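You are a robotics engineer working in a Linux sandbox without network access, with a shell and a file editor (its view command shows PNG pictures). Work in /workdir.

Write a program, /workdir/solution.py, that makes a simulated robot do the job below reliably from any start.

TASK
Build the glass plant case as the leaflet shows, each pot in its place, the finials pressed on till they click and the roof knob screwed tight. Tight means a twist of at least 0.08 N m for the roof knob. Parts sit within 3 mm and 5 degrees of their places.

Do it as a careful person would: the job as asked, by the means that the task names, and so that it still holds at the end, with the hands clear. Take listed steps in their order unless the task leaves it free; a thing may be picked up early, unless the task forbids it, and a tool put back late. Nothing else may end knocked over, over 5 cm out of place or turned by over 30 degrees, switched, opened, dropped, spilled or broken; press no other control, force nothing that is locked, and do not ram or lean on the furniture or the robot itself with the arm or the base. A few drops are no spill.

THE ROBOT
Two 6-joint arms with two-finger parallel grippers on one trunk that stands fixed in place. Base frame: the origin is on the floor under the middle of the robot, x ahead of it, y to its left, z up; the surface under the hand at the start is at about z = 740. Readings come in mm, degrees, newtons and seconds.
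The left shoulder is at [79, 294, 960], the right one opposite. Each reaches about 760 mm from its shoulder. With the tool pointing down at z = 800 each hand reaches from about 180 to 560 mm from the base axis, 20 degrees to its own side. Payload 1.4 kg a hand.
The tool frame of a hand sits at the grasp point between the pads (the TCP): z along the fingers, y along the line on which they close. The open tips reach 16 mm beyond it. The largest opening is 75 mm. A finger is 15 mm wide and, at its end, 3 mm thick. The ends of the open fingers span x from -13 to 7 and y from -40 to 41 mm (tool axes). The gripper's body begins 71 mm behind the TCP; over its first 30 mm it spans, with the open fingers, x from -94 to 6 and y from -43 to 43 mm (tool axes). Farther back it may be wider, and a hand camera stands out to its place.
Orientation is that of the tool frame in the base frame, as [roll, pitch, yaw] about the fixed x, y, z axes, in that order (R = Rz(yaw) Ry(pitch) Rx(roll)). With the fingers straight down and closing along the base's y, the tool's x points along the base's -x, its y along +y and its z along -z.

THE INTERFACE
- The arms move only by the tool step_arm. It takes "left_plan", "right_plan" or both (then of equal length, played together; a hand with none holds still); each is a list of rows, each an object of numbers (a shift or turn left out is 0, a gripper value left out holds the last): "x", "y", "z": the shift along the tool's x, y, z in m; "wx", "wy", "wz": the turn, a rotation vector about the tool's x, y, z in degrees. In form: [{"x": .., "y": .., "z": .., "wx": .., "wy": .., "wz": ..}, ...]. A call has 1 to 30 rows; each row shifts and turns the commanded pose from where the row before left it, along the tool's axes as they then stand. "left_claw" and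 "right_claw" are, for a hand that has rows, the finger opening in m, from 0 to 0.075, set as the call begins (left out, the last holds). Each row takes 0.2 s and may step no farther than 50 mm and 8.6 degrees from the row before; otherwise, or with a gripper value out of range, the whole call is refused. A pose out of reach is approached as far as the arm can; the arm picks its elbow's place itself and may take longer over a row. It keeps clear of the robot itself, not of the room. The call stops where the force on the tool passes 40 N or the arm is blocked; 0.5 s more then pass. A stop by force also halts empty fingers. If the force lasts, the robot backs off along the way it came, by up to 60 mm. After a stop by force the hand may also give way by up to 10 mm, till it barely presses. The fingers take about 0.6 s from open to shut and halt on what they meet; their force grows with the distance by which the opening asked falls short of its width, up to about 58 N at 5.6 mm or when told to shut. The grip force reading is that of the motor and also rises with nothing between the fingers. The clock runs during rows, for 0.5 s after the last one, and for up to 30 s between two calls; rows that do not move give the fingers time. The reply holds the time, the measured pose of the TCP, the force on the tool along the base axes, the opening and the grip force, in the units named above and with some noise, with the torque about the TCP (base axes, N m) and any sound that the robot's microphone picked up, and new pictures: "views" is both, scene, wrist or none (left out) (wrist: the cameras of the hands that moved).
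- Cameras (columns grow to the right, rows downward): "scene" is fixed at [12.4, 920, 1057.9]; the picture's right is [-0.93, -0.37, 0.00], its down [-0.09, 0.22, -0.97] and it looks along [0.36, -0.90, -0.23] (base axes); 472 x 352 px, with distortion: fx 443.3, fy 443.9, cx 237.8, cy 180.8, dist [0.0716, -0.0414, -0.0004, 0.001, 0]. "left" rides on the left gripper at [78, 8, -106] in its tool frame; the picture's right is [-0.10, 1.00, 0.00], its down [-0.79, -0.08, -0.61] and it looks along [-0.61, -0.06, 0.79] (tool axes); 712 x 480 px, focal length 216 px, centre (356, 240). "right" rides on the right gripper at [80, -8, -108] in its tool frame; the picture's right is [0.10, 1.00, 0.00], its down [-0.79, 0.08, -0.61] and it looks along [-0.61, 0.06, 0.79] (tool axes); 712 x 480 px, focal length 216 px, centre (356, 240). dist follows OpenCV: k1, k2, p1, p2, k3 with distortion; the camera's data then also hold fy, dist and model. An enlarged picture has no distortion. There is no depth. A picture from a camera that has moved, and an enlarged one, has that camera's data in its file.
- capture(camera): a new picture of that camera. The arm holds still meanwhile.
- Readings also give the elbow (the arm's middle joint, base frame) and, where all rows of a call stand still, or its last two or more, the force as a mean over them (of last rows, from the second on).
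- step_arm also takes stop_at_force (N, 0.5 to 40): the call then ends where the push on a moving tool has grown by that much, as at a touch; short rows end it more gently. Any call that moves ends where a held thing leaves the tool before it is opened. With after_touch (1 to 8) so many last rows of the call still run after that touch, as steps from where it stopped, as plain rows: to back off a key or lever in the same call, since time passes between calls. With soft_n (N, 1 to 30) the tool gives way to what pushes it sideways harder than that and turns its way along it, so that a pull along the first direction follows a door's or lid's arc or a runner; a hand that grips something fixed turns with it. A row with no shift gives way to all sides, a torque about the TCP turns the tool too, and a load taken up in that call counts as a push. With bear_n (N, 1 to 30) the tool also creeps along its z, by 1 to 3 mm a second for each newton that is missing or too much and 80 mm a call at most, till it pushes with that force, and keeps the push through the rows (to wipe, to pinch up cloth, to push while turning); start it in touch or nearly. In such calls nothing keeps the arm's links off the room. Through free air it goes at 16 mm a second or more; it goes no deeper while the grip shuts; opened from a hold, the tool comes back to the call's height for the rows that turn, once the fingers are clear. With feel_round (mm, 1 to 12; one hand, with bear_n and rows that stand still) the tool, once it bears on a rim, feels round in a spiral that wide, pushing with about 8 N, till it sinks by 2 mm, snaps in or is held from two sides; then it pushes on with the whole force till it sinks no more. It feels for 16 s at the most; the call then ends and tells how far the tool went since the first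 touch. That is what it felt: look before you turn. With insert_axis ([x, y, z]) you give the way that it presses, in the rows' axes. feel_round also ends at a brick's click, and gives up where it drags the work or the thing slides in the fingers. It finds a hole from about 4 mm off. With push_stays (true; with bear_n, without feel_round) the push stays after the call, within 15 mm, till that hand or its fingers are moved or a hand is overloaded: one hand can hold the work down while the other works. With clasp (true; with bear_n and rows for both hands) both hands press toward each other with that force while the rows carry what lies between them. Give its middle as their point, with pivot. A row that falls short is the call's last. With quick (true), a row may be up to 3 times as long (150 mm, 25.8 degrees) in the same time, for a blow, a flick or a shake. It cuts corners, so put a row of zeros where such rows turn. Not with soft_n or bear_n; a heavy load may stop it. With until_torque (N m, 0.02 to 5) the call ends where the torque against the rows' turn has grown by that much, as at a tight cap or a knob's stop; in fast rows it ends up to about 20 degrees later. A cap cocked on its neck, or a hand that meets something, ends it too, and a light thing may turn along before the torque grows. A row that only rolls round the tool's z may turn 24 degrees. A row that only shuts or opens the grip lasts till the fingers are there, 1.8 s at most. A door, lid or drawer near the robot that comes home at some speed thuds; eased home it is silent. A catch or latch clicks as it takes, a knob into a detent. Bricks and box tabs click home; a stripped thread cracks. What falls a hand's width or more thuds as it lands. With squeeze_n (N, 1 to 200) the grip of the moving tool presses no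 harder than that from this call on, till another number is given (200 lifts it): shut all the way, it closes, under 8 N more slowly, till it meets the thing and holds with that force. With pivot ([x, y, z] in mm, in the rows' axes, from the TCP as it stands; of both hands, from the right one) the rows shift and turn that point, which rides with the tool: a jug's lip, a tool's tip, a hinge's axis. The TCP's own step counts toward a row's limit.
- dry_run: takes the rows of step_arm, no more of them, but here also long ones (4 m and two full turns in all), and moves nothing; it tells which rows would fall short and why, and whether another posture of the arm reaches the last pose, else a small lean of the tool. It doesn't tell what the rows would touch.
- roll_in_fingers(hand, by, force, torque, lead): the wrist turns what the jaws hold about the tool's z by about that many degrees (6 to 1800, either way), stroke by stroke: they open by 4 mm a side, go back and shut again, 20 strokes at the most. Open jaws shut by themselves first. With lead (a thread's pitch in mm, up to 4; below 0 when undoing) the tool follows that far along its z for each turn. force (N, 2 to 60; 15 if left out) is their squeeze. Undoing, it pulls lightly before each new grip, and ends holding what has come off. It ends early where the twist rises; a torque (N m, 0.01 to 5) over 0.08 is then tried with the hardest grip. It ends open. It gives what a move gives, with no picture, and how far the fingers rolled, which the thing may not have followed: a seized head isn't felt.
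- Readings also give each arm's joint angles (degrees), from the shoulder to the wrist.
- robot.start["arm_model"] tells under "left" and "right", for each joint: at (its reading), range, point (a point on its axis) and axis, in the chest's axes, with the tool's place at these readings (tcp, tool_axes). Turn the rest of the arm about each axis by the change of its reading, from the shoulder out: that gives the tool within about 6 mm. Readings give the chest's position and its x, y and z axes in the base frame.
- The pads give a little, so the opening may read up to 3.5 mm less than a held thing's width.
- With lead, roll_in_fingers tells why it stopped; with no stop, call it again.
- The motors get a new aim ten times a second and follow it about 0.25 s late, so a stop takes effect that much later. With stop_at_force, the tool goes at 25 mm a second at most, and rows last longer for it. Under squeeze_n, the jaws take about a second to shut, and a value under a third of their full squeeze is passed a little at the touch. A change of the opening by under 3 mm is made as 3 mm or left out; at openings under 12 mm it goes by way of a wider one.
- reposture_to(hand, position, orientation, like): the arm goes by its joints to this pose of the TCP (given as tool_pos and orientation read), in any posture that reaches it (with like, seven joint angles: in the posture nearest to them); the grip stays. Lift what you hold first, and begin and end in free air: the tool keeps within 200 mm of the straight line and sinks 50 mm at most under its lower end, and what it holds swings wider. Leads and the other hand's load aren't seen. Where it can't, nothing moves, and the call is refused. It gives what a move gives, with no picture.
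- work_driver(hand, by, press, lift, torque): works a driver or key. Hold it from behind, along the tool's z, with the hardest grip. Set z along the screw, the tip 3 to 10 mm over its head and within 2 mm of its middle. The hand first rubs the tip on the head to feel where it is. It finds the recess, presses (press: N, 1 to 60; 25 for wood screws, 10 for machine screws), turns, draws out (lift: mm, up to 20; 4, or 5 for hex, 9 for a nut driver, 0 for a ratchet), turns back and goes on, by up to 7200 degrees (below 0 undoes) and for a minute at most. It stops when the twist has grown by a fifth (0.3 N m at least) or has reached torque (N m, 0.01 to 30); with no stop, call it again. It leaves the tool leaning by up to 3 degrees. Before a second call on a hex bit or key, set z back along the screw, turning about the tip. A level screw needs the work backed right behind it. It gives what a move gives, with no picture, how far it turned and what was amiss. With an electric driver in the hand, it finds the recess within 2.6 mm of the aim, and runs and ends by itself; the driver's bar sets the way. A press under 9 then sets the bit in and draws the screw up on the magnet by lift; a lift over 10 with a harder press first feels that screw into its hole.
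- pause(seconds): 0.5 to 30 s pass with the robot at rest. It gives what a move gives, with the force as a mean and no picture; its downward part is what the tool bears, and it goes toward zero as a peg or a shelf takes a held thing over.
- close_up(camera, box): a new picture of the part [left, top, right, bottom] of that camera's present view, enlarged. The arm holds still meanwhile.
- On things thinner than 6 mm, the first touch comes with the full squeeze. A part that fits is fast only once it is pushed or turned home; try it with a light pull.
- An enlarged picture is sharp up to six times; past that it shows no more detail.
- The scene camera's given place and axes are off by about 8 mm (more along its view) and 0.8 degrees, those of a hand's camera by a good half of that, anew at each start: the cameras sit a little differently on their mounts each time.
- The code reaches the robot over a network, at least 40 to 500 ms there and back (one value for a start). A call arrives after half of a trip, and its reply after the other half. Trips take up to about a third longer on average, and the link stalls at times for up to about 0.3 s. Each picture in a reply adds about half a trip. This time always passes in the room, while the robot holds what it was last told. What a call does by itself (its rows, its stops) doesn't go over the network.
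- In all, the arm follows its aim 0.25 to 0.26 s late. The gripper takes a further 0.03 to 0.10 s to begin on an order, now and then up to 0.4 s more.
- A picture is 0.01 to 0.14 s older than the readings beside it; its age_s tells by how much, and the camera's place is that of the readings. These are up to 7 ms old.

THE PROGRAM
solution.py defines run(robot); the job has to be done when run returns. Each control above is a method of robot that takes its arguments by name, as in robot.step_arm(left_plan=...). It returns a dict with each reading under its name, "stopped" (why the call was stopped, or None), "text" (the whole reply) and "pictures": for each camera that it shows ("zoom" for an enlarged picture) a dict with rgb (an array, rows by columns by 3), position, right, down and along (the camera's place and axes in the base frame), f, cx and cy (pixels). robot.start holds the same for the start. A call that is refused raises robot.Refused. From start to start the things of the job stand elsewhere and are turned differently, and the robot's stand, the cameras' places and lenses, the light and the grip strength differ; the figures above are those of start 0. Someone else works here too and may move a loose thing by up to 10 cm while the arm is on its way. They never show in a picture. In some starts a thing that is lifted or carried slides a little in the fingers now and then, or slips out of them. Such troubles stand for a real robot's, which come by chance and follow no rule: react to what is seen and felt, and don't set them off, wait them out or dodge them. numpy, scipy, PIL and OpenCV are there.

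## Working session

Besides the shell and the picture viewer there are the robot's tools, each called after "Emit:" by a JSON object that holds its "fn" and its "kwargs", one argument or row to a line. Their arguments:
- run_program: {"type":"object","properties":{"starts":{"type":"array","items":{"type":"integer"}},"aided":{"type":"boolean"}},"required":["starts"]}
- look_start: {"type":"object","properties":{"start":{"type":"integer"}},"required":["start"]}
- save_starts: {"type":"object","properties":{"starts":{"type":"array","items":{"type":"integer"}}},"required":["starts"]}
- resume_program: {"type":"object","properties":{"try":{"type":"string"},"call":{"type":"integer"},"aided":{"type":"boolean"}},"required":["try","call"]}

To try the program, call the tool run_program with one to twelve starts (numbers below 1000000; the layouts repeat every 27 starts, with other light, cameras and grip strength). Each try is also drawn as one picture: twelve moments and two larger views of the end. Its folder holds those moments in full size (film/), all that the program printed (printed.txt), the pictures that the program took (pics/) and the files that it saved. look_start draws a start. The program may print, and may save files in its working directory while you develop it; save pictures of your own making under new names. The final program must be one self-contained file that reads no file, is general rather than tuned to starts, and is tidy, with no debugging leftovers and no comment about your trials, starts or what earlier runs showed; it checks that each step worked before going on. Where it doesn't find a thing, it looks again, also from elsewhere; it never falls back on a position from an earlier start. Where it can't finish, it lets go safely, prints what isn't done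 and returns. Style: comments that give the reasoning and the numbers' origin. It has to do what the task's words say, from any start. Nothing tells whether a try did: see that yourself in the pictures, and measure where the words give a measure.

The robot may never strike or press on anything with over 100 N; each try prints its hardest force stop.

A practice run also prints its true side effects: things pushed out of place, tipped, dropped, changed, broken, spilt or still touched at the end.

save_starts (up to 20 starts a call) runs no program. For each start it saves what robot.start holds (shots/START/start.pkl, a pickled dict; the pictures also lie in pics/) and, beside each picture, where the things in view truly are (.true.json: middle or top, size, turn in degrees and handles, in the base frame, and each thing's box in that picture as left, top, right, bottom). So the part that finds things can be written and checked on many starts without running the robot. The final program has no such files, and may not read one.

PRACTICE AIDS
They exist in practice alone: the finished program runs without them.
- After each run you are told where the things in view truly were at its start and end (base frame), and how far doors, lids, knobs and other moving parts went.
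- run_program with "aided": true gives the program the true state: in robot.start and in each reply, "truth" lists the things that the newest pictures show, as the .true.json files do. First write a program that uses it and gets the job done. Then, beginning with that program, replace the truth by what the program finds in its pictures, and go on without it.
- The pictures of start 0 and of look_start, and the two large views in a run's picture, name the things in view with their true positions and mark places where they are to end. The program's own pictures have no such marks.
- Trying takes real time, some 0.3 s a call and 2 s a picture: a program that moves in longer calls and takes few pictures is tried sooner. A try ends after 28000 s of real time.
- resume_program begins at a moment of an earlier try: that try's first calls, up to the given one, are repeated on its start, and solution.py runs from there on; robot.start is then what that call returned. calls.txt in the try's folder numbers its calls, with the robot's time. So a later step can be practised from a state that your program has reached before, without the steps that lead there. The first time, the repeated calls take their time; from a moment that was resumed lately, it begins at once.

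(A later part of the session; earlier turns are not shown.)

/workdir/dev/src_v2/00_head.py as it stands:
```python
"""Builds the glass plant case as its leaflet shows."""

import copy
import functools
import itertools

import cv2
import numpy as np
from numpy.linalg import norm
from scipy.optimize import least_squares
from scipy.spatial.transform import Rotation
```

```bash
cd /workdir && cat dev/src/00_head.py dev/src/10_geom.py dev/src/20_kin.py
```

```text
"""Builds the glass plant case as its leaflet shows."""

import contextlib
import copy
import functools
import itertools

import cv2
import numpy as np
from numpy.linalg import norm
from scipy.optimize import least_squares
from scipy.sparse.csgraph import dijkstra
from scipy.spatial.transform import Rotation


# ---------------------------------------------------------------------------------------------
# Geometry. Lengths are in mm and angles in degrees. A pose is a 4 x 4 matrix, or a stack of them.
# ---------------------------------------------------------------------------------------------

X_AXIS, Y_AXIS, Z_AXIS = np.eye(3)


def shift(x=0.0, y=0.0, z=0.0):
    x, y, z = np.broadcast_arrays(x, y, z)
    T = np.tile(np.eye(4), x.shape + (1, 1))
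    T[..., :3, 3] = np.stack([x, y, z], -1)
    return T


def turn(axis, degrees):
    """Rotation about a unit axis through the origin."""
    a = np.radians(np.asarray(degrees, float))[..., None, None]
    K = np.zeros((4, 4))
    K[:3, :3] = np.cross(np.eye(3), axis)
    return np.eye(4) + np.sin(a) * K + (1 - np.cos(a)) * (K @ K)


def flat_pose(x, y, z, yaw):
    return shift(x, y, z) @ turn(Z_AXIS, yaw)


def inverse(T):
    out = np.zeros_like(T)
    out[..., :3, :3] = np.swapaxes(T[..., :3, :3], -1, -2)
    out[..., :3, 3] = -(out[..., :3, :3] @ T[..., :3, 3:])[..., 0]
    out[..., 3, 3] = 1
    return out


def apply(T, points):
    return np.asarray(points, float) @ np.swapaxes(T[..., :3, :3], -1, -2) + T[..., None, :3, 3]


def place_of(T, point):
    return T[..., :3, :3] @ np.asarray(point, float) + T[..., :3, 3]


def from_vector(v):
    """The pose for a shift v[:3] and a rotation vector v[3:]."""
    v = np.asarray(v, float)
    T = shift(v[..., 0], v[..., 1], v[..., 2])
    T[..., :3, :3] = Rotation.from_rotvec(np.radians(v[..., 3:])).as_matrix()
    return T


def to_vector(T):
    turned = np.degrees(Rotation.from_matrix(T[..., :3, :3]).as_rotvec())
    return np.concatenate([T[..., :3, 3], turned], -1)


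def between(A, B, part):
    """The poses that lie the given parts of the straight way from A to B."""
    return A @ from_vector(np.multiply.outer(part, to_vector(inverse(A) @ B)))


def gap(A, B):
    """Distance and angle between two poses."""
    v = to_vector(inverse(A) @ B)
    return norm(v[..., :3], axis=-1), norm(v[..., 3:], axis=-1)


def raised(T, height):
    return shift(z=height) @ T


def yaw_of(T):
    return bearing(T[..., 0])


def lean_of(T):
    return np.degrees(np.arccos(np.clip(T[..., 2, 2], -1, 1)))


def unit(v):
    v = np.asarray(v, float)
    return v / (norm(v, axis=-1, keepdims=True) + 1e-12)


def wrapped(degrees):
    return (degrees + 180) % 360 - 180


def bearing(way):
    return np.degrees(np.arctan2(way[..., 1], way[..., 0]))


def combinations(*choices):
    return np.array(list(itertools.product(*choices)), float).T


def pointing(point, heading=0.0, tilt=0.0, side=0.0, back=0.0):
    """The tool, `back` mm short of a point: upright with its camera behind it as seen along the
    heading, then with its tips swung ahead by `tilt` and to the left by `side`."""
    return (shift(*point) @ turn(Z_AXIS, heading) @ turn(Y_AXIS, np.negative(tilt)) @ turn(X_AXIS, side)
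            @ turn(Y_AXIS, 180) @ shift(z=np.negative(back)))


# A convex solid is a list of planes (nx, ny, nz, d) with n . p + d < 0 inside. All solids have
# the same number of planes, padded by repeats, so that many can be tested at once.
PLANES = 10


def solid(planes):
    return np.resize(np.asarray(planes, float), (PLANES, 4))


def box(x0, x1, y0, y1, z0, z1):
    (x0, x1), (y0, y1), (z0, z1) = sorted((x0, x1)), sorted((y0, y1)), sorted((z0, z1))
    return solid([[-1, 0, 0, x0], [1, 0, 0, -x1], [0, -1, 0, y0], [0, 1, 0, -y1],
                  [0, 0, -1, z0], [0, 0, 1, -z1]])


def block(half_x, half_y, z0, z1, x=0.0, y=0.0):
    return box(x - half_x, x + half_x, y - half_y, y + half_y, z0, z1)


def walls(outer_x, outer_y, inner_x, inner_y, z0, z1):
    """The four sides of a rectangular ring."""
    return ([box(-outer_x, outer_x, s * inner_y, s * outer_y, z0, z1) for s in (1, -1)]
            + [box(s * inner_x, s * outer_x, -outer_y, outer_y, z0, z1) for s in (1, -1)])


def cone(r0, z0, r1, z1):
    """An eight-sided stand-in for a truncated cone about z, with its corners on the circles."""
    a = np.radians(np.arange(8) * 45.0)
    r0, r1 = r0 * np.cos(np.pi / 8), r1 * np.cos(np.pi / 8)
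    slope = (r1 - r0) / (z1 - z0)
    sides = np.c_[np.cos(a), np.sin(a), np.full(8, -slope), np.full(8, slope * z0 - r0)]
    return solid(np.vstack([sides / np.hypot(1, slope), [0, 0, -1, z0], [0, 0, 1, -z1]]))


def bar(a, b, half):
    """A square bar from point a to point b."""
    along = unit(np.subtract(b, a))
    side = unit(np.cross(along, Z_AXIS if abs(along[2]) < 0.9 else X_AXIS))
    T = shift(*a)
    T[:3, :3] = np.c_[side, np.cross(along, side), along]
    return block(half, half, 0, norm(np.subtract(b, a))) @ inverse(T)


def depth_outside(solids, points):
    """How far each point lies outside the nearest solid (a little less near corners)."""
    if len(solids) == 0:
        return np.full(points.shape[:-1], 1e3)
    flat = np.c_[points.reshape(-1, 3), np.ones(points.size // 3)].astype(np.float32)
    planes = np.swapaxes(solids, 0, 1).astype(np.float32)
    worst = planes[0] @ flat.T
    for plane in planes[1:]:
        np.maximum(worst, plane @ flat.T, out=worst)
    return worst.min(0).reshape(points.shape[:-1])


def hidden(solids, eye, points, grow):
    """Which points the solids, each grown by `grow`, hide from the eye."""
    out = np.zeros(len(points), bool)
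    rays = (points - eye).T.astype(np.float32)
    batch = max(1, 20000 // max(len(points), 1))
    for first in range(0, len(solids), batch):
        planes = solids[first:first + batch].astype(np.float32)
        at_eye = (planes[..., :3] @ eye.astype(np.float32) + planes[..., 3] - grow)[..., None]
        rate = planes[..., :3] @ rays
        crossing = -at_eye / np.where(np.abs(rate) < 1e-6, 1e-6, rate)
        enters = np.where(rate <= -1e-6, crossing, 0).max(1)
        leaves = np.where(rate > -1e-6, crossing, 1).min(1)
        out |= (enters < np.minimum(leaves, 1)).any(0)
    return out


# An edge is kept as sample points, each a row (x, y, z, and the edge's direction there).

def line(a, b, step=4.0):
    a, b = np.asarray(a, float), np.asarray(b, float)
    length = norm(b - a)
    count = max(2, int(round(length / step)))
    margin = min(0.15, 1.0 / length)  # corners are left out: their gradient has no one direction
    part = margin + (1 - 2 * margin) * (np.arange(count) + 0.5) / count
    return np.c_[a + part[:, None] * (b - a), np.tile(unit(b - a), (count, 1))]


def outline(corners, step=4.0):
    return np.vstack([line(a, b, step) for a, b in zip(corners, np.roll(corners, -1, 0))])


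CORNERS = ((1, 1), (-1, 1), (-1, -1), (1, -1))


def rectangle(half_x, half_y, z, step=4.0, x=0.0, y=0.0):
    return outline([(x + a * half_x, y + b * half_y, z) for a, b in CORNERS], step)


def uprights(half_x, half_y, z0, z1, step=4.0):
    return np.vstack([line((a * half_x, b * half_y, z0), (a * half_x, b * half_y, z1), step)
                      for a, b in CORNERS])


def circle(radius, z, count=24, x=0.0, y=0.0):
    a = np.arange(count) * 2 * np.pi / count
    c, s = np.cos(a), np.sin(a)
    return np.c_[x + radius * c, y + radius * s, np.full(count, z), -s, c, 0 * c]


class Turned:
    """A surface turned about z from the profile [(r, z), ...], whose outline depends on the eye."""

    def __init__(self, profile, step=1.5):
        points = np.array(profile, float)
        ways = unit(np.diff(points, axis=0))
        flanks = [line((*a, 0), (*b, 0), step) for a, b in zip(points, points[1:]) if a[1] != b[1]]
        self.flanks = np.vstack(flanks)[:, [0, 1, 3, 4]]
        rims = [(circle(r, z, max(8, round(5 * r / step))), [*before, *after])
                for (r, z), before, after in zip(points[1:], ways, ways[1:])]
        self.rims = np.vstack([np.zeros((0, 10))]
                              + [np.c_[rim, np.tile(sides, (len(rim), 1))] for rim, sides in rims])

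    def outline(self, eye):
        """Edge samples where the line of sight grazes a flank, or a rim between a flank that
        faces the eye and one that faces away."""
        x, y, z = self.rims[:, :3].T
        outwards = (x * (eye[0] - x) + y * (eye[1] - y)) / np.hypot(x, y)
        faces = self.rims[:, [7, 9]] * outwards[:, None] > self.rims[:, [6, 8]] * (eye[2] - z)[:, None]
        rows = [self.rims[faces[:, 0] != faces[:, 1], :6]]
        r, z, dr, dz = self.flanks.T
        cosine = (r + dr / dz * (eye[2] - z)) / max(np.hypot(eye[0], eye[1]), 1e-6)
        for side in (1, -1):
            a = np.arctan2(eye[1], eye[0]) + side * np.arccos(np.clip(cosine, -1, 1))
            c, s = np.cos(a), np.sin(a)
            rows.append(np.c_[r * c, r * s, z, dr * c, dr * s, dz][np.abs(cosine) < 0.97])
        return np.vstack(rows)


def moved_edges(T, edges):
    return np.c_[apply(T, edges[:, :3]), edges[:, 3:] @ T[:3, :3].T]


# ---------------------------------------------------------------------------------------------
# The arm's kinematics, and the difference between where it is read and where it is
# ---------------------------------------------------------------------------------------------

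class Kinematics:
    """Joints 2 to 4 are parallel and the axes of 5 and 6 meet, so the inverse has a closed form."""

    HOME = np.array([0.0, 0.0, 0.0, 0.0, 90.0, 0.0])  # stretched straight up, facing ahead

    def __init__(self, model, chest):
        real = [i for i, axis in enumerate(model["axis"]) if norm(axis) > 0.5]
        self.limits = np.array(model["range"])[real]
        self.zero = np.array(model["at"])[real]
        self.axes = unit(np.array(model["axis"])[real])
        self.points = np.array(model["point"])[real] + chest
        self.tool = shift(*np.add(model["tcp"], chest))
        self.tool[:3, :3] = Rotation.from_matrix(np.array(model["tool_axes"]).T).as_matrix()
        # Restate the model at HOME, where every axis lies along an axis of the base.
        links = self.links(self.HOME)
        self.axes = np.round([link[:3, :3] @ axis for link, axis in zip(links, self.axes)])
        self.points = np.array([place_of(link, p) for link, p in zip(links, self.points)])
        self.tool = links[-1] @ self.tool
        self.tool[:3, :3] = np.round(self.tool[:3, :3])
        self.zero = self.HOME
        self.base = self.points[0, :2]
        self.points[:, 1] = self.base[1]
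        self.points[4:] = (self.points[5, 0], self.base[1], self.points[4, 2])

    def links(self, q):
        """How each link has moved from the model's posture."""
        q = np.asarray(q, float)
        out, T = [], np.eye(4)
        for i, (axis, point) in enumerate(zip(self.axes, self.points)):
            step = turn(axis, q[..., i] - self.zero[i])
            step[..., :3, 3] = point - step[..., :3, :3] @ point
            T = T @ step
            out.append(T)
        return out

    def forward(self, q):
        return self.links(q)[-1] @ self.tool

    def joints_for(self, T):
        """Joint angles for tool poses, elbow up. Out of reach, the elbow's angle falls below
        its straight value, which `slack` then reports."""
        shoulder, elbow, fourth, wrist = self.points[1:5]
        moved = T @ inverse(self.tool)
        centre = place_of(moved, wrist)
        out_x, out_y = centre[..., 0] - self.base[0], centre[..., 1] - self.base[1]
        heading = np.degrees(np.arctan2(out_y, out_x))
        R = turn(Z_AXIS, -heading) @ moved  # = Ry(pitch) Rx(side) Rz(roll)
        pitch = np.arctan2(R[..., 0, 2], R[..., 2, 2]) % (2 * np.pi)
        side = -np.degrees(np.arcsin(np.clip(R[..., 1, 2], -1, 1)))
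        roll = np.degrees(np.arctan2(R[..., 1, 0], R[..., 1, 1]))
        hand_x, _, hand_z = wrist - fourth
        far = (np.hypot(out_x, out_y) + self.base[0] - shoulder[0]
               - hand_x * np.cos(pitch) - hand_z * np.sin(pitch))
        high = centre[..., 2] - shoulder[2] + hand_x * np.sin(pitch) - hand_z * np.cos(pitch)
        upper, lower = elbow - shoulder, fourth - elbow
        a, b = norm(upper), norm(lower)
        cosine = (far ** 2 + high ** 2 - a * a - b * b) / (2 * a * b)
        bend = np.arccos(np.clip(cosine, -1, 1))
        q2 = np.arctan2(far, high) - np.arctan2(b * np.sin(bend), a + b * np.cos(bend))
        q3 = bend - np.arctan2(lower[0], lower[2]) - np.maximum(cosine - 1, 0)
        return np.stack([heading * self.axes[0, 2], np.degrees(q2), np.degrees(q3),
                         np.degrees(pitch - q2 - q3), self.HOME[4] + side * self.axes[4, 0],
                         roll * self.axes[5, 2]], -1)

    def slack(self, q):
        """Degrees left to the nearest limit. The elbow is straight at 14, where the arm can no
        longer move outwards, so its limit is taken at 24."""
        low = np.maximum(self.limits[:, 0], [-180, -180, 24, -180, -180, -180])
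        return np.minimum(q - low, self.limits[:, 1] - q).min(-1)

    def gravity(self, q):
        """Rough torques (N m) on the joints from the arm's weight, with guessed masses (kg).
        Only their pattern matters: the give per N m is fitted."""
        links = self.links(q)
        p, tool = self.points, self.tool
        masses = [(1, 1.4, (p[1] + p[2]) / 2), (2, 1.0, (p[2] + p[3]) / 2), (3, 0.45, p[3]),
                  (4, 0.4, p[4]), (5, 0.7, place_of(tool, (-40, 0, -90)))]
        torques = np.zeros(np.shape(q))
        for j in range(1, 6):
            axis, pivot = links[j][..., :3, :3] @ self.axes[j], place_of(links[j], p[j])
            for link, mass, centre in masses:
                if link >= j:
                    lever = place_of(links[link], centre) - pivot
                    turning = lever[..., 0] * axis[..., 1] - lever[..., 1] * axis[..., 0]
                    torques[..., j] += mass * 9.81e-3 * turning
        return torques


class ArmModel:
    """True joint angle = reading + offset + give x gravity torque + play on gravity's side.
    The arm's foot and the hand camera's mount are each a little off as well."""

    OFFSET, GIVE, PLAY, FOOT, MOUNT = (slice(i, i + 6) for i in range(0, 30, 6))
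    # What is expected before anything is seen: the brief's "2 to 6 degrees" shared among the
    # joints, and its 5 mm and half a degree for the camera.
    SPREAD = np.array([3, 3, 3, 3, 3, 3] + [0.01, 0.06, 0.1, 0.5, 0.6, 0.6]
                      + [0.01, 0.01, 0.01, 0.15, 0.15, 0.01] + [5, 5, 5, 0.8, 0.8, 0.5]
                      + [4, 4, 7, 0.4, 0.4, 0.4])

    def __init__(self, kinematics, mount):
        self.kin = kinematics
        self.given_mount = mount
        self.errors = np.zeros(len(self.SPREAD))

    def mount(self):
        return self.given_mount @ from_vector(self.errors[self.MOUNT])

    def foot(self):
        centre = shift(*self.kin.points[1])
        return centre @ from_vector(self.errors[self.FOOT]) @ inverse(centre)

    def joint_errors(self, q):
        torque, e = self.kin.gravity(q), self.errors
        return e[self.OFFSET] + e[self.GIVE] * torque + e[self.PLAY] * np.tanh(torque / 0.1)

    def true_pose(self, q):
        return self.foot() @ self.kin.forward(q + self.joint_errors(q))

    def joints_for(self, T):
        """The joint readings at which the tool truly has the pose T."""
        true = self.kin.joints_for(inverse(self.foot()) @ T)
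        return true - self.joint_errors(true - self.errors[self.OFFSET])
```

```bash
cd /workdir && cat dev/src/30_parts.py dev/src/35_kinds.py
```

```text
# ---------------------------------------------------------------------------------------------
# The parts and the hand. Sizes were measured in close-up pictures. A part's origin is the middle
# of its foot, with z up and x along its long side.
# ---------------------------------------------------------------------------------------------

TABLE = 740.0


class Shape:
    """Edges to see a thing by, and solids to keep clear of; `opaque` are those that hide edges."""

    def __init__(self, edges, solids, turned=None, opaque=None):
        self.edges = np.vstack([np.zeros((0, 6)), *edges])
        self.solids = np.array(solids)
        self.opaque = self.solids if opaque is None else np.reshape(opaque, (-1, PLANES, 4))
        self.turned = turned
        points = np.vstack([self.edges[:, :3], turned.rims[:, :3]]) if turned else self.edges[:, :3]
        low, high = points.min(0), points.max(0)
        self.middle = (low + high) / 2
        self.bounds = box(*np.transpose([low - 1, high + 1]).ravel())
        self.filling = combinations(*(np.linspace(a, b, 2 + int((b - a) / 20)) for a, b in zip(low, high))).T
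        self.radius = norm(points - self.middle, axis=1).max()
        self.hull = points[np.unique((points / 8).round(), axis=0, return_index=True)[1]]

    def edges_from(self, eye):
        """The edges that face the eye. The solids are shrunk, since the edges lie on them."""
        edges = np.vstack([self.edges, self.turned.outline(eye)]) if self.turned else self.edges
        return edges[~hidden(self.opaque, eye, edges[:, :3], -0.12)]


class Group:
    """Several shapes, each at its pose, that are looked for as one."""

    def __init__(self, members):
        self.members = members
        self.opaque = np.concatenate([shape.opaque @ inverse(T) for shape, T in members])

    def edges_from(self, eye):
        edges = np.vstack([moved_edges(T, shape.edges_from(place_of(inverse(T), eye)))
                           for shape, T in self.members])
        return edges[~hidden(self.opaque, eye, edges[:, :3], -0.12)] if self.members[1:] else edges


def slab_edges(half_x, half_y, z0, z1):
    return [rectangle(half_x, half_y, z1), rectangle(half_x, half_y, z0, 8),
            uprights(half_x, half_y, z0, z1)]


SOCKETS = [(80 * a, 55 * b) for a, b in CORNERS]
GRID_HOLES = [(36 * a, 22 * b) for a, b in CORNERS]


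def plinth_shape():
    edges = slab_edges(98, 73, 0, 24) + [rectangle(71.2, 46.1, 24), rectangle(71.2, 46.1, 6, 7)]
    edges += [rectangle(6.26, 6.26, 24, 2.5, x, y) for x, y in SOCKETS]
    return Shape(edges, walls(98, 73, 71.2, 46.1, 0, 24) + [block(98, 73, 0, 6)])


def grid_shape():
    edges = [rectangle(69.5, 44.5, 14), rectangle(69.5, 44.5, 11, 10), rectangle(2.8, 16, 36, 3),
             uprights(2.8, 16, 14, 36)] + [circle(17, 14, 24, x, y) for x, y in GRID_HOLES]
    return Shape(edges, [block(69.5, 44.5, 11, 14), block(2.8, 16, 14, 36)])


def pot_shape():
    """The plant's leaves spread as wide as the rim and hide the inside."""
    body = [cone(12.5, 0, 17, 29), cone(19, 29, 19, 38)]
    return Shape([circle(19, 38, 40)], body + [cone(15, 38, 15, 66)],
                 Turned([(0, 0), (12.5, 0), (17, 29), (19, 29), (19, 38)], 2),
                 opaque=body + [cone(17, 44, 14, 56)])


def post_shape():
    edges = [uprights(8, 8, 17, 127), uprights(6, 6, 2, 17, 3), rectangle(6, 6, 0, 3)]
    opaque = [block(4, 4, 17, 127), block(6, 6, 0, 17), cone(2.95, 127, 2.95, 145)]
    for a, b in CORNERS:
        edges += [line((8 * a, 1.95 * b, 17), (8 * a, 1.95 * b, 120), 8),
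                  line((1.95 * a, 8 * b, 17), (1.95 * a, 8 * b, 120), 8),
                  rectangle(2.3, 2.3, 127, 1.5, 5.7 * a, 5.7 * b),
                  line((8 * a, 1.95 * b, 17), (8 * a, 8 * b, 17), 1.5),
                  line((1.95 * a, 8 * b, 17), (8 * a, 8 * b, 17), 1.5)]
        opaque += [box(1.95 * a, 8 * a, 1.95 * b, 8 * b, 17, 120),
                   box(3.4 * a, 8 * a, 3.4 * b, 8 * b, 120, 127)]
    return Shape(edges, [block(8, 8, 0, 127), block(3, 3, 127, 148)],
                 Turned([(2.95, 127), (2.95, 145), (1.2, 148), (0, 148)]), opaque)


def pane_shape(half):
    inner = half - 4.5  # the glass has a red-brown border
    edges = [rectangle(half, 1.5, 108, 3), rectangle(half, 1.5, 0, 6), uprights(half, 1.5, 0, 108),
             uprights(inner, 1.5, 4.5, 103.5, 6)]
    edges += [line((-inner, y, z), (inner, y, z), 6) for y in (1.5, -1.5) for z in (4.5, 103.5)]
    # In the hand a pane is seen edge on, and only its corners tell where it is in its own plane.
    edges += [line((x, -1.4, z), (x, 1.4, z), 0.35) for x in (half, -half) for z in (0, 108)]
    border = [block(half, 1.5, 103.5, 108), block(half, 1.5, 0, 4.5)]
    border += [box(s * half, s * inner, -1.5, 1.5, 0, 108) for s in (1, -1)]
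    return Shape(edges, [block(half, 1.5, 0, 108)], opaque=border)


def frame_shape():
    edges = slab_edges(92, 67, 0, 10) + [rectangle(67.9, 42.9, 10), rectangle(67.9, 42.9, 0, 8)]
    return Shape(edges + [circle(3.5, 10, 12, x, y) for x, y in SOCKETS],
                 walls(92, 67, 67.9, 42.9, 0, 10))


def roof_shape():
    edges = [rectangle(72, 47, 9), rectangle(72, 47, 6, 8), rectangle(63, 38, 9),
             rectangle(10, 10, 61, 2), uprights(10, 10, 47, 61, 2)]
    rim, hub = walls(72, 47, 63, 38, 6, 9), block(10, 10, 45, 61)
    ribs = [bar((64 * a, 39 * b, 9), (8 * a, 8 * b, 47), 1.5) for a, b in CORNERS]
    slopes = np.array([[38, 0, 56, -3090], [-38, 0, 56, -3090], [0, 38, 31, -1870], [0, -38, 31, -1870],
                       [0, 0, -1, 0], [0, 0, 1, -47], [1, 0, 0, -72], [-1, 0, 0, -72],
                       [0, 1, 0, -47], [0, -1, 0, -47]], float)
    glass = solid(slopes / norm(slopes[:, :3], axis=1, keepdims=True))
    return Shape(edges, [block(72, 47, 6, 9), glass, hub, block(3, 3, 61, 71)],
                 Turned([(2.9, 61), (2.9, 70), (1.9, 71), (0, 71)]), rim + ribs + [hub])


def turned_shape(profile):
    solids = [cone(*a, *b) for a, b in zip(profile, profile[1:]) if a[1] < b[1]]
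    return Shape([], solids, Turned([(0, 0), *profile, (0, profile[-1][1])], 1.0))


def holder_shape(half_x, half_y, height):
    return Shape(slab_edges(half_x, half_y, 0, height), [block(half_x, half_y, 0, height)])


def easel_shape():
    """The leaflet's board, which leans back by 30 degrees."""
    edges = [line((0, -210, 3), (0, 210, 3), 14)] + [line((0, y, 3), (75, y, 133)) for y in (210, -210)]
    body = solid([[-0.866, 0, 0.5, -1.5], [0, 1, 0, -210], [0, -1, 0, -210], [0, 0, 1, -265],
                  [1, 0, 0, -190], [0, 0, -1, 0]])
    return Shape(edges, [body])


# Cross-sections of a finger from its tip back: z, x of its back, thickness. Its front is at x = 6.3.
FINGER = np.array([(15.5, -6, 2.8), (-12, -28, 7.6), (-42, -58, 20), (-62, -90, 30), (-73, -90, 30)])


def finger_shape(width):
    """The fingers' edges that the hand's own camera sees, in the tool frame."""
    edges = np.vstack([line((6.2, 2.66, 14.7), (6.2, 7.52, -12.2), 1.7),
                       line((6.2, 7.52, -12.2), (6.2, 20.06, -42), 2.5),
                       line((6.2, 0.05, 14.7), (-5.8, 0.05, 15), 1.3),
                       line((-5.8, 0.05, 15), (-28, 0.38, -12), 2.5),
                       line((6.2, 0.3, 14.7), (6.2, 2.6, 14.7), 0.7)])
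    edges[:, 1] += width / 2
    return Shape([edges, edges * [1, -1, 1, 1, -1, 1]], [], opaque=[])


def hand_solids(width):
    """What the hand hides from its own camera."""
    solids = [box(-94, 8, -50, 50, -101, -71), block(30, 30, -200, -100, x=-44)]
    for (z0, x0, u0), (z1, x1, u1) in zip(FINGER, FINGER[1:]):
        back, thick = (x1 - x0) / (z1 - z0), (u1 - u0) / (z1 - z0)
        for s in (1, -1):
            planes = np.array([[1, 0, 0, -6.3], [-1, 0, back, x0 - back * z0], [0, -s, 0, width / 2],
                               [0, s, -thick, thick * z0 - u0 - width / 2], [0, 0, 1, -z0], [0, 0, -1, z1]])
            solids.append(solid(planes / norm(planes[:, :3], axis=1, keepdims=True)))
    return np.array(solids)


@functools.cache
def hand_spheres(width, camera):
    """Rows (x, y, z, radius) that fill the fingers, the gripper's body, the wrist and the camera.
    They grow away from the fingertips, by what a turn of 2 degrees would move them."""
    rows, z = [], 14.0
    while z > -70:
        back, thick = (np.interp(-z, -FINGER[:, 0], FINGER[:, k]) for k in (1, 2))
        r = thick / 2
        for x in np.linspace(6.3 - r, back + r, int((6.3 - back) / max(1.5 * r, 3)) + 1):
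            rows += [(x, s * (width / 2 + r), z, r) for s in (1, -1)]
        z -= max(1.4 * r, 3)
    rows += [(x, y, -86, 16) for x in np.linspace(-80, -8, 5) for y in np.linspace(-40, 40, 5)]
    rows += [(-88, y, -60, 12) for y in (-30, -10, 10, 30)]  # the fingers' heels
    rows += [(-44, 0, z, 36) for z in (-120, -150, -180)] + [(-85, 0, -135, 25)]
    rows += [(camera[0] + 6, camera[1], camera[2] - 8, 16)]
    rows = np.array(rows + [(x, camera[1], -125, 10) for x in (0, 18, 36, 54)])
    rows[:, 3] += 0.035 * np.hypot(rows[:, 0], rows[:, 2] - 10)
    return rows


def pinches(point, below, tilts, headings=(0,)):
    """Tool poses that pinch a point, with the lowest corner of the fingertips `below` mm under it."""
    heading, tilt = combinations(headings, tilts)
    t = np.radians(tilt)
    return pointing(point, heading, tilt, back=15.5 - (below - 6.2 * np.abs(np.sin(t))) / np.cos(t))


class Kind:
    """How things of one shape are found and held.

    fold:    how many times the shape repeats round its z
    width:   what is between the fingers
    back:    from how far off the fingers come, to start clear of it
    grips:   tool poses in its frame with which it can be set in its place
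    rough:   further grips, only good for bringing it to a better spot or, if askew, for turning it
    stances: how it may lie on the table, the usual way first
    """

    def __init__(self, shape, fold, width=0, back=0, grips=(), rough=(), stances=(np.eye(4),), brass=False):
        self.shape, self.fold, self.width, self.back = shape, fold, width, back
        self.spins = turn(Z_AXIS, np.arange(fold) * 360 / fold)
        self.exact = sum(map(len, grips))
        self.grips = np.concatenate([np.zeros((0, 4, 4)), *grips, *rough])
        self.openings = width + np.where(np.arange(len(self.grips)) < self.exact, 14, 28)
        self.askew = np.abs(np.abs(self.grips[:, 2, 1]) - 0.55) < 0.3
        self.stances, self.brass = stances, brass

    @property
    def sparse(self):
        """The same with fewer ways to hold it, for quick estimates."""
        other = copy.copy(self)
        other.spins, other.grips = thinned(self.spins, 12), self.grips[:self.exact]
        other.askew = self.askew[:self.exact]
        return other


def lying(shape, radius):
    """The stance of a thing on its side, with its top towards +x."""
    return shift(-shape.middle[2], 0, radius) @ turn(Y_AXIS, 90)


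def finial_kind():
    """A finial lies on its side and ends upright, so the hand's two tilts add up to a right angle.
    It is held at the top of its collar, which keeps the fingertips off the frame."""
    shape = turned_shape([(7.3, 0), (7.3, 12.9), (4.5, 16), (6.4, 20.1), (6.2, 21.7), (1, 29)])
    stance = lying(shape, 7.3)
    collar, middle = apply(stance, [(0, 0, 11.5), (0, 0, 7)])
    grips = [pinches(collar, 5.3, (0, -15, -31)), pinches(collar, 5.3, (45, 50), (180,))]
    tilts = (-30, -15, 0, 20, 35, 46, 52)
    rough = [pinches(middle, 5, tilts, np.add.outer((0, 180), (0, 25, -25, 50, -50)).ravel())]
    # End on, the pads must cover its point with their lowest corner.
    rough += [turn(Z_AXIS, heading) @ shift(x=0.08 * np.array(tilts)) @ pinches((0, 0, 7.3), 5.5, tilts)
              for heading in (72, 90, 108, 252, 270, 288)]
    grips, rough = ([inverse(stance) @ grip for grip in some] for some in (grips, rough))
    grips.append(pinches((0, 0, 10), 6.5, (-15, 0, 15, 30)))
    return Kind(shape, 24, 14.6, 30, grips, rough, (stance, np.eye(4)), brass=True)


TILTS = (-30, -15, 0, 15, 30, 44)  # beyond these, the camera or the wrist would touch the table
PLINTH = Kind(plinth_shape(), 2, 26.9, 24,
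              [pinches((x, 59.5, 17), 7, TILTS[1:5], (0, 180)) for x in range(-56, 57, 14)]
              + [pinches((84.5, y, 17), 7, TILTS[1:5], (90, 270)) for y in range(-32, 33, 16)])
GRID = Kind(grid_shape(), 2, 5.6, 30, [pinches((0, y, 27), 10, np.arange(-30, 46, 7.5), (90,)) for y in (0, -6)])
POT = Kind(pot_shape(), 24, 38, 52, [pinches((0, 0, 33.5), 7, (-15, 0, 15, 30))],
           [pinches((0, 0, 33.5), 8, (40, 48, 54, 59))])
# With its camera over a post the hand could not see the post's foot, so it leans little that way.
POST = Kind(post_shape(), 4, 16, 62, [pointing((0, 0, 112), 0, (-12, 0, 12, 24, 36, 46, 56))])
# A pane is held deep, since the arm can't point down far out when it is high up. At other tilts
# than these, the fingers or the camera would meet a post.
LONG_PANE = Kind(pane_shape(75.5), 2, 3, 62, [pointing((-4, 0, 74), 0, (13, 19, 25, 30))])
SHORT_PANE = Kind(pane_shape(50.5), 2, 3, 62, [pointing((-4, 0, 74), 0, (23, 27))])
FRAME = Kind(frame_shape(), 2, 24.1, 22,
             [pinches((0, 55, 5), 3.5, TILTS, (0, 180)), pinches((80, 0, 5), 3.5, TILTS, (90, 270))])
ROOF = Kind(roof_shape(), 2, 20, 34, [pinches((0, 0, 55), 6, TILTS, (0, 90))],
            [pinches((0, 0, 55), 6, (52, 58, 63), (0, 45, 90, 135))])
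FINIAL = finial_kind()
KNOB = Kind(turned_shape([(7, 0), (7, 9.3), (13, 13.4), (13, 22.3), (11.5, 24.6), (1, 29.4)]), 24, 26, 32,
            [pinches((0, 0, 18), 8, (15, 30, 40))], [pinches((0, 0, 18), 8, (0, 47, 52, 55))], brass=True)
STAND, RACK = Kind(holder_shape(90, 30, 22), 2), Kind(holder_shape(87, 71, 22), 1)
EASEL = Kind(easel_shape(), 1)

# Shares of red, green and blue in the pictures.
BRASS = (0.51, 0.37, 0.12)
POT_COLOURS = {"orange": (0.58, 0.28, 0.14), "blue": (0.19, 0.32, 0.49),
               "yellow": (0.50, 0.39, 0.11), "white": (0.35, 0.34, 0.31)}
```

```bash
cd /workdir && cat dev/src/40_vision.py dev/src/42_search.py dev/src/45_calib.py
```

```text
# ---------------------------------------------------------------------------------------------
# Seeing: a part is found by laying its edges on the edges of a picture
# ---------------------------------------------------------------------------------------------

DIRECTIONS = 8  # edge directions told apart in the coarse search


class View:
    """One picture, with the camera's pose and the solids that may stand in its way."""

    def __init__(self, picture, pose, blockers=()):
        self.rgb = picture["rgb"]
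        self.f = picture["f"]
        self.centre = np.array([picture["cx"], picture["cy"]]) - 0.5  # pixel 0 spans 0 to 1
        self.size = np.array(self.rgb.shape[1::-1])
        self.pose, self.eye = pose, pose[:3, 3]
        self.blockers = np.reshape(blockers, (-1, PLANES, 4))
        # The root evens out the contrast between dark and light parts.
        smooth = cv2.GaussianBlur(16 * np.sqrt(self.rgb.astype(np.float32) + 8), (0, 0), 0.9)
        self.dx = cv2.Sobel(smooth, -1, 1, 0, scale=0.125)
        self.dy = cv2.Sobel(smooth, -1, 0, 1, scale=0.125)
        # Most pixels show no edge, so the median gradient is the camera's grain.
        grain = np.median(np.sqrt((self.dx[::4, ::4] ** 2 + self.dy[::4, ::4] ** 2).sum(-1)))
        self.faint = max(2.2 * grain, 1.5)
        self.distances = self.distance_maps()

    def distance_maps(self):
        """For each direction, the pixels to the nearest edge that runs about that way."""
        dx, dy = (np.int16(8 * d) for d in (self.dx, self.dy))
        is_edge = cv2.Canny(dx, dy, 8 * self.faint, 14 * self.faint, L2gradient=True) > 0
        rows, columns = np.nonzero(is_edge)
        gx, gy = self.dx[rows, columns], self.dy[rows, columns]
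        angle = 0.5 * np.arctan2(2 * (gx * gy).sum(1), (gx * gx - gy * gy).sum(1)) + np.pi / 2
        maps = []
        for k in range(DIRECTIONS):
            off = (angle / np.pi * DIRECTIONS - k + DIRECTIONS / 2) % DIRECTIONS
            near = np.abs(off - DIRECTIONS / 2) < 0.95
            image = np.ones(is_edge.shape, np.uint8)
            image[rows[near], columns[near]] = 0
            maps.append(cv2.distanceTransform(image, cv2.DIST_L2, 3))
        return np.minimum(maps, 1e3).astype(np.float16)

    def behind(self, solids):
        """The same view, with more that may stand in its way."""
        other = copy.copy(self)
        other.blockers = np.concatenate([self.blockers, solids])
        return other

    def pixels(self, points):
        """Pixels of points in the camera's frame."""
        return points[..., :2] / np.maximum(points[..., 2:], 1e-3) * self.f + self.centre

    def inside(self, pixels, border=3):
        return ((pixels > border) & (pixels < self.size - 1 - border)).all(-1)

    def shows(self, points):
        """Which points are in the picture and not hidden. The blockers are grown a little, since
        they are only known to a millimetre or so."""
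        local = apply(inverse(self.pose), points)
        shown = self.inside(self.pixels(local)) & (local[:, 2] > 20)
        shown[shown] = ~hidden(self.blockers, self.eye, points[shown], 0.8)
        return shown

    def colours(self, points):
        """The shares of red, green and blue at those of the points that the picture shows."""
        shown = self.shows(points)
        columns, rows = self.pixels(apply(inverse(self.pose), points[shown])).round().astype(int).T
        rgb = self.rgb[rows, columns] + 6.0  # so that black counts as grey
        return shown, rgb / rgb.sum(1, keepdims=True)

    def trace(self, T, edges):
        """Camera coordinates, pixels and picture directions of the edges of a part at T."""
        seen_from = inverse(self.pose) @ T
        points = apply(seen_from, edges[:, :3])
        along = edges[:, 3:] @ np.swapaxes(seen_from[..., :3, :3], -1, -2)
        across = along[..., :2] * points[..., 2:] - points[..., :2] * along[..., 2:]
        return points, self.pixels(points), across

    def edge_distance(self, pixels, directions):
        angle = np.arctan2(directions[..., 1], directions[..., 0])
        k = np.round(angle / np.pi * DIRECTIONS).astype(int) % DIRECTIONS
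        at = np.clip(pixels + 0.5, 0, self.size - 1).astype(int)
        return self.distances[k, at[..., 1], at[..., 0]].astype(np.float32)

    def edge_offsets(self, pixels, normals, reach):
        """For each sample, the sub-pixel way along its normal to the likeliest edge, and whether
        there is one."""
        steps = np.arange(-reach - 1, reach + 1.1, 0.5)
        at = (pixels[:, None] + steps[:, None] * normals[:, None]).astype(np.float32)
        dx, dy = (cv2.remap(d, at, None, cv2.INTER_CUBIC) for d in (self.dx, self.dy))
        nx, ny = normals[:, 0, None, None], normals[:, 1, None, None]
        across, along = norm(dx * nx + dy * ny, axis=2), norm(dx * ny - dy * nx, axis=2)
        before, here, after = across[:, :-2], across[:, 1:-1], across[:, 2:]
        peak = (here >= before) & (here > after) & (here > self.faint) & (here > 1.7 * along[:, 1:-1])
        liking = peak * here / (here + 3 * self.faint) * np.exp(-1.5 * (steps[1:-1] / reach) ** 2)
        row, best = np.arange(len(pixels)), liking.argmax(1)
        a, b, c = before[row, best], here[row, best], after[row, best]
        return steps[best + 1] + 0.25 * (a - c) / np.minimum(a - 2 * b + c, -1e-6), peak[row, best]


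def visible_edges(shape, T, view):
    """The edge samples of a shape at T which this view should show."""
    edges = shape.edges_from(place_of(inverse(T), view.eye))
    points, _, across = view.trace(T, edges)
    edges = edges[norm(across, axis=1) > 0.2 * points[:, 2]]  # not those seen end on
    return edges[view.shows(apply(T, edges[:, :3]))]


def doubt_about(T, frame, spreads):
    """Columns of small motions of the pose T, in its own axes, for independent shifts along and
    turns about the axes of another frame."""
    relative = inverse(T) @ frame
    R, p = relative[:3, :3], relative[:3, 3]
    columns = np.zeros((6, 6))
    columns[:3, :3] = columns[3:, 3:] = R
    columns[:3, 3:] = np.radians(np.cross(p, R.T).T)
    return columns * spreads


def support(view, poses, edges, slack):
    """For each pose, the share of the samples that have an edge within about `slack` mm."""
    points, pixels, across = view.trace(poses, edges)
    allowed = np.maximum(slack * view.f / np.maximum(points[..., 2], 20), 1.8)
    near = np.maximum(1 - (view.edge_distance(pixels, across) / allowed) ** 2, 0)
    return np.where(view.inside(pixels) & (points[..., 2] > 20), near, 0.2).mean(-1)


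def thinned(rows, count):
    return rows[np.linspace(0, len(rows) - 1, min(count, len(rows))).astype(int)]


def edge_slopes(view, T, edges):
    """Pixels and normals of edge samples, and how a small motion of T moves them along the normal."""
    points, pixels, across = view.trace(T, edges)
    normals = unit(np.c_[-across[:, 1], across[:, 0]])
    pull = np.c_[normals, -(normals * points[:, :2]).sum(1) / points[:, 2]] * view.f / points[:, 2:]
    pull = pull @ view.pose[:3, :3].T @ T[:3, :3]
    return pixels, normals, np.c_[pull, np.radians(np.cross(edges[:, :3], pull))]


def settle_roughly(shape, guess, root, views):
    """Random search with a shrinking tolerance, so that no nearby wrong edge holds the fit.
    A pose is guess @ from_vector(root @ u), with u of unit spread. Gives the best few u."""
    sets = [(view, thinned(visible_edges(shape, guess, view), 110)) for view in views]
    sets = [(view, edges) for view, edges in sets if len(edges) > 5]
    if not sets:
        return np.zeros((1, 6))
    moves = np.vstack([edge_slopes(view, guess, edges)[2] @ root * view.trace(guess, edges)[0][:, 2:]
                       / view.f for view, edges in sets])  # mm per unit of u
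    stiffness = moves.T @ moves / len(moves)
    slack = max(0.6 * np.sqrt(np.trace(stiffness)), 0.6)
    rng = np.random.default_rng(0)
    u = np.vstack([np.zeros(6), 1.2 * rng.standard_normal((900, 6))])
    while True:
        poses = guess @ from_vector(u @ root.T)
        score = sum(len(edges) * support(view, poses, edges, slack) for view, edges in sets)
        u = u[np.argsort(0.004 * (u ** 2).sum(1) - score / len(moves))]
        if slack <= 0.6:
            return u[:1]
        slack = max(0.55 * slack, 0.6)
        step = np.linalg.cholesky(np.linalg.inv(8 * stiffness / slack ** 2 + 3 * np.eye(6)))
        u = np.vstack([u[:25], np.repeat(u[:25], 16, 0) + rng.standard_normal((400, 6)) @ step.T])


class Fit:
    """A fitted pose. `share` of the visible edge samples (`count` of them) lie on picture edges;
    `information` is what the pictures alone tell about the pose, `spread` what doubt is left."""

    def __init__(self, pose, share=0.0, count=0, information=None, spread=None, surprise=0.0):
        self.pose, self.share, self.count = pose, share, count
        self.information, self.spread, self.surprise = information, spread, surprise

    def good(self, share=0.5, count=25):
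        return self.share >= share and self.count >= count and self.surprise < 5


def fit_pose(shape, guess, doubt, views, rough=True):
    """The pose near `guess` at which the shape's edges lie best on the views' edges. The columns
    of `doubt` say how the guess may be wrong."""
    root = np.linalg.cholesky(doubt @ doubt.T + 1e-6 * np.eye(6))
    u = settle_roughly(shape, guess, root, views)[0] if rough else np.zeros(6)
    for reach in (5, 3.5, 2.5, 2):
        T = guess @ from_vector(root @ u)
        matches, total = [], 0
        for view in views:
            edges = visible_edges(shape, T, view)
            if len(edges):
                pixels, normals, _ = edge_slopes(view, T, edges)
                offsets, found = view.edge_offsets(pixels, normals, reach)
                matches.append((view, edges[found], (pixels + offsets[:, None] * normals)[found]))
                total += len(edges)
        if sum(len(edges) for _, edges, _ in matches) < 6:
            return Fit(guess)
        for _ in range(3):
            T = guess @ from_vector(root @ u)
            misses, slopes = [], []
            for view, edges, targets in matches:
                pixels, normals, slope = edge_slopes(view, T, edges)
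                misses.append(((pixels - targets) * normals).sum(1))
                slopes.append(slope)
            miss, slope = np.concatenate(misses), np.vstack(slopes)
            # Neighbouring samples err together, so each counts as good to only 1.2 pixels.
            weight = 1 / (1 + (miss / (0.3 * reach)) ** 2) / 1.2 ** 2
            information = slope.T @ (slope * weight[:, None])
            stiffness = root.T @ information @ root + np.eye(6)
            u = u - np.linalg.solve(stiffness, root.T @ slope.T @ (weight * miss) + u)
    count = int((np.abs(miss) < 1.1).sum())
    spread = np.sqrt(np.diag(root @ np.linalg.inv(stiffness) @ root.T))
    return Fit(guess @ from_vector(root @ u), count / total, count, information, spread, norm(u))


def plan_edges(shape, stance):
    """Sparse edges for the coarse search: what shows from above, at a few heights only."""
    edges = moved_edges(stance, shape.edges_from(place_of(inverse(stance), (0, 0, 600))))
    edges[:, 2] = 6 * np.round(edges[:, 2] / 6)
    return thinned(edges[np.isin(edges[:, 2], thinned(np.sort(edges[:, 2]), 9))], 70)


def outline_colours(shape, T, view):
    """The colours just inside and just outside the outline of a turned shape."""
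    eye = place_of(inverse(T), view.eye)
    edges = shape.turned.outline(eye)
    inwards = unit(np.cross(edges[:, 3:], edges[:, :3] - eye))
    inwards *= np.sign((inwards * (shape.middle - edges[:, :3])).sum(1, keepdims=True))
    return [view.colours(apply(T, edges[:, :3] + depth * inwards))[1] for depth in (2.0, -3.0)]


class Search:
    """Maps of a part of the table, made from some views, in which things are looked for."""

    CELL = 4.0

    def __init__(self, views, slack=5.0, middle=(470, 40), half=(370, 680)):
        self.views, self.slack = views, slack
        steps = [np.arange(m - h, m + h, self.CELL) for m, h in zip(middle, half)]
        self.cells = np.stack(np.meshgrid(*steps, [TABLE], indexing="ij"), -1)[:, :, 0]
        self.size = self.cells.shape[:2]
        self.levels, self.edge_maps = {}, {}

    def level(self, z):
        """For each view, the cells that it shows at this height, and where it shows them."""
        if z not in self.levels:
            self.levels[z] = []
            for view in self.views:
                cells = self.cells.reshape(-1, 3) + (0, 0, z)
                shown = np.flatnonzero(view.shows(cells))
                points = apply(inverse(view.pose), cells[shown]).astype(np.float32)
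                allowed = np.maximum(self.slack * view.f / norm(points, axis=1), 1.8)
                self.levels[z].append((view, shown, points, view.pixels(points), allowed))
        return self.levels[z]

    def edge_map(self, z, heading, slope):
        """For each cell, how near to it the views show an edge of this height and direction."""
        total = np.full(np.prod(self.size), 0.02, np.float32)  # an unseen cell counts a little
        weight = np.full(len(total), 0.1, np.float32)
        for view, shown, points, pixels, allowed in self.level(z):
            along = (turn(Z_AXIS, heading) @ turn(Y_AXIS, -slope))[:3, 0] @ view.pose[:3, :3]
            across = along[:2] * points[:, 2:] - points[:, :2] * along[2]
            total[shown] += np.maximum(1 - (view.edge_distance(pixels, across) / allowed) ** 2, 0)
            weight[shown] += 1
        return (total / weight).reshape(self.size)

    def places(self, edges, yaws, count, liking=1.0):
        """The best few distinct poses on the table for a set of edges."""
        peaks, step = [], 180 / DIRECTIONS
        for yaw in yaws:
            score = np.zeros(self.size, np.float32)
            for x, y, z, *along in moved_edges(turn(Z_AXIS, yaw), edges):
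                dx, dy, dz = np.multiply(along, -1 if along[2] < 0 else 1)
                slope = 30 * round(np.degrees(np.arcsin(min(dz, 1))) / 30)
                heading = step * round(np.degrees(np.arctan2(dy, dx)) / step)
                heading = 0 if slope == 90 else heading % (360 if slope else 180)
                (i0, i1), (j0, j1) = ((max(k, 0), n + min(k, 0)) for k, n in
                                      zip((round(x / self.CELL), round(y / self.CELL)), self.size))
                key = (round(z), heading, slope)
                if key not in self.edge_maps:
                    self.edge_maps[key] = self.edge_map(*key)
                if i0 < i1 and j0 < j1:
                    rows, columns = (slice(n - b, n - a) for n, a, b in zip(self.size, (i0, j0), (i1, j1)))
                    score[rows, columns] += self.edge_maps[key][i0:i1, j0:j1]
            score *= liking
            score[score < cv2.dilate(score, np.ones((7, 7)))] = 0
            for index in np.argpartition(-score, count, axis=None)[:count]:
                peaks.append((score.flat[index], *self.cells.reshape(-1, 3)[index, :2], yaw))
        chosen = []
        for score, x, y, yaw in sorted(peaks, reverse=True):
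            turns = [abs(wrapped(yaw - c)) for a, b, c in chosen if np.hypot(x - a, y - b) < 16]
            if score > 0 and len(chosen) < count and len(turns) < 3 and min(turns, default=90) > 20:
                chosen.append((x, y, yaw))
        return [flat_pose(x, y, TABLE, yaw) for x, y, yaw in chosen]

    def colour_maps(self, z):
        """For each view, the colour of each cell at this height; NaN where it isn't shown."""
        maps = np.full((len(self.views), np.prod(self.size), 3), np.nan, np.float32)
        for colours, view in zip(maps, self.views):
            shown, found = view.colours(self.cells.reshape(-1, 3) + (0, 0, z))
            colours[shown] = found
        return maps.reshape(-1, *self.size, 3)

    def brass(self, z):
        """How much yellower than its surroundings each cell is at this height."""
        maps = self.colour_maps(z)
        yellow = np.minimum(maps[..., 0], 1.25 * maps[..., 1]) - maps[..., 2]
        mean = np.nansum(yellow, 0) / np.maximum(np.isfinite(yellow).sum(0), 1)
        mean = mean.astype(np.float32)
        # Opening with a square wider than a finial or the knob leaves only their surroundings.
        around = cv2.morphologyEx(mean, cv2.MORPH_OPEN, np.ones((11, 11)))
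        return cv2.GaussianBlur(mean - around, (0, 0), 1.0)

    def mat(self):
        """The corners of the work mat, anticlockwise. Its colour is the commonest on the table."""
        maps = self.colour_maps(0)
        middle = (np.abs(self.cells[..., :2] - (480, 50)) < (170, 350)).all(-1)
        plain = np.zeros(self.size, np.uint8)
        for colours in maps:
            if np.isfinite(colours[middle]).sum() > 6000:
                plain |= norm(colours - np.nanmedian(colours[middle], 0), axis=-1) < 0.03
        _, labels, stats, _ = cv2.connectedComponentsWithStats(cv2.erode(plain, np.ones((3, 3))))
        largest = 1 + stats[1:, cv2.CC_STAT_AREA].argmax()
        return cv2.convexHull(self.cells[labels == largest][:, :2].astype(np.float32))[:, 0].astype(float)


class Calibration:
    """Fits both arms' errors, and the plinth's place, to what the hands' cameras have seen."""

    def __init__(self, models):
        self.models = models
        self.sightings = {hand: [] for hand in models}
        self.fingers = {hand: [] for hand in models}
        self.plinth = shift(z=TABLE)

    @staticmethod
    def whitener(fit, floor):
        """Turns a miss of the fitted pose into units of its doubt."""
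        doubt = np.linalg.inv(fit.information + 1e-4 * np.eye(6)) + floor @ floor.T
        return np.linalg.inv(np.linalg.cholesky(doubt))

    def add_fingers(self, hand, view, fit):
        self.fingers[hand].append((inverse(view.pose) @ fit.pose, self.whitener(fit, 0.1 * np.eye(6))))

    def add_sighting(self, hand, q, view, fit):
        if not any(self.sightings.values()):
            self.plinth = flat_pose(*fit.pose[:2, 3], TABLE, yaw_of(fit.pose))
        # The model leaves about half a millimetre and 0.15 degrees unexplained at the tool.
        floor = doubt_about(fit.pose, self.models[hand].true_pose(q), [0.5, 0.5, 0.5, 0.15, 0.15, 0.15])
        self.sightings[hand].append((q, inverse(view.pose) @ fit.pose, self.whitener(fit, floor)))

    def misses(self, hand, errors):
        model = self.models[hand]
        model.errors = errors
        out = [errors / model.SPREAD]
        for seen, whitener in self.fingers[hand]:
            out.append(whitener @ to_vector(model.mount() @ seen))
        if self.sightings[hand]:
            q, seen, whiteners = map(np.array, zip(*self.sightings[hand]))
            found = model.true_pose(q) @ model.mount() @ seen
            miss = (whiteners @ to_vector(inverse(found) @ self.plinth)[..., None])[..., 0]
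            # A sighting that disagrees with the rest (a false fit, a plinth that moved) fades out.
            out.append((miss / (1 + (miss ** 2).sum(1, keepdims=True) / 25) ** 0.35).ravel())
        return np.concatenate(out)

    def solve(self):
        def misses(x):
            self.plinth = flat_pose(x[0], x[1], TABLE, x[2])
            return np.concatenate([self.misses(*pair) for pair in zip(self.models, x[3:].reshape(2, -1))])

        start = np.concatenate([self.plinth[:2, 3], [yaw_of(self.plinth)]]
                               + [model.errors for model in self.models.values()])
        misses(least_squares(misses, start, x_scale="jac", ftol=1e-3, max_nfev=12).x)
```

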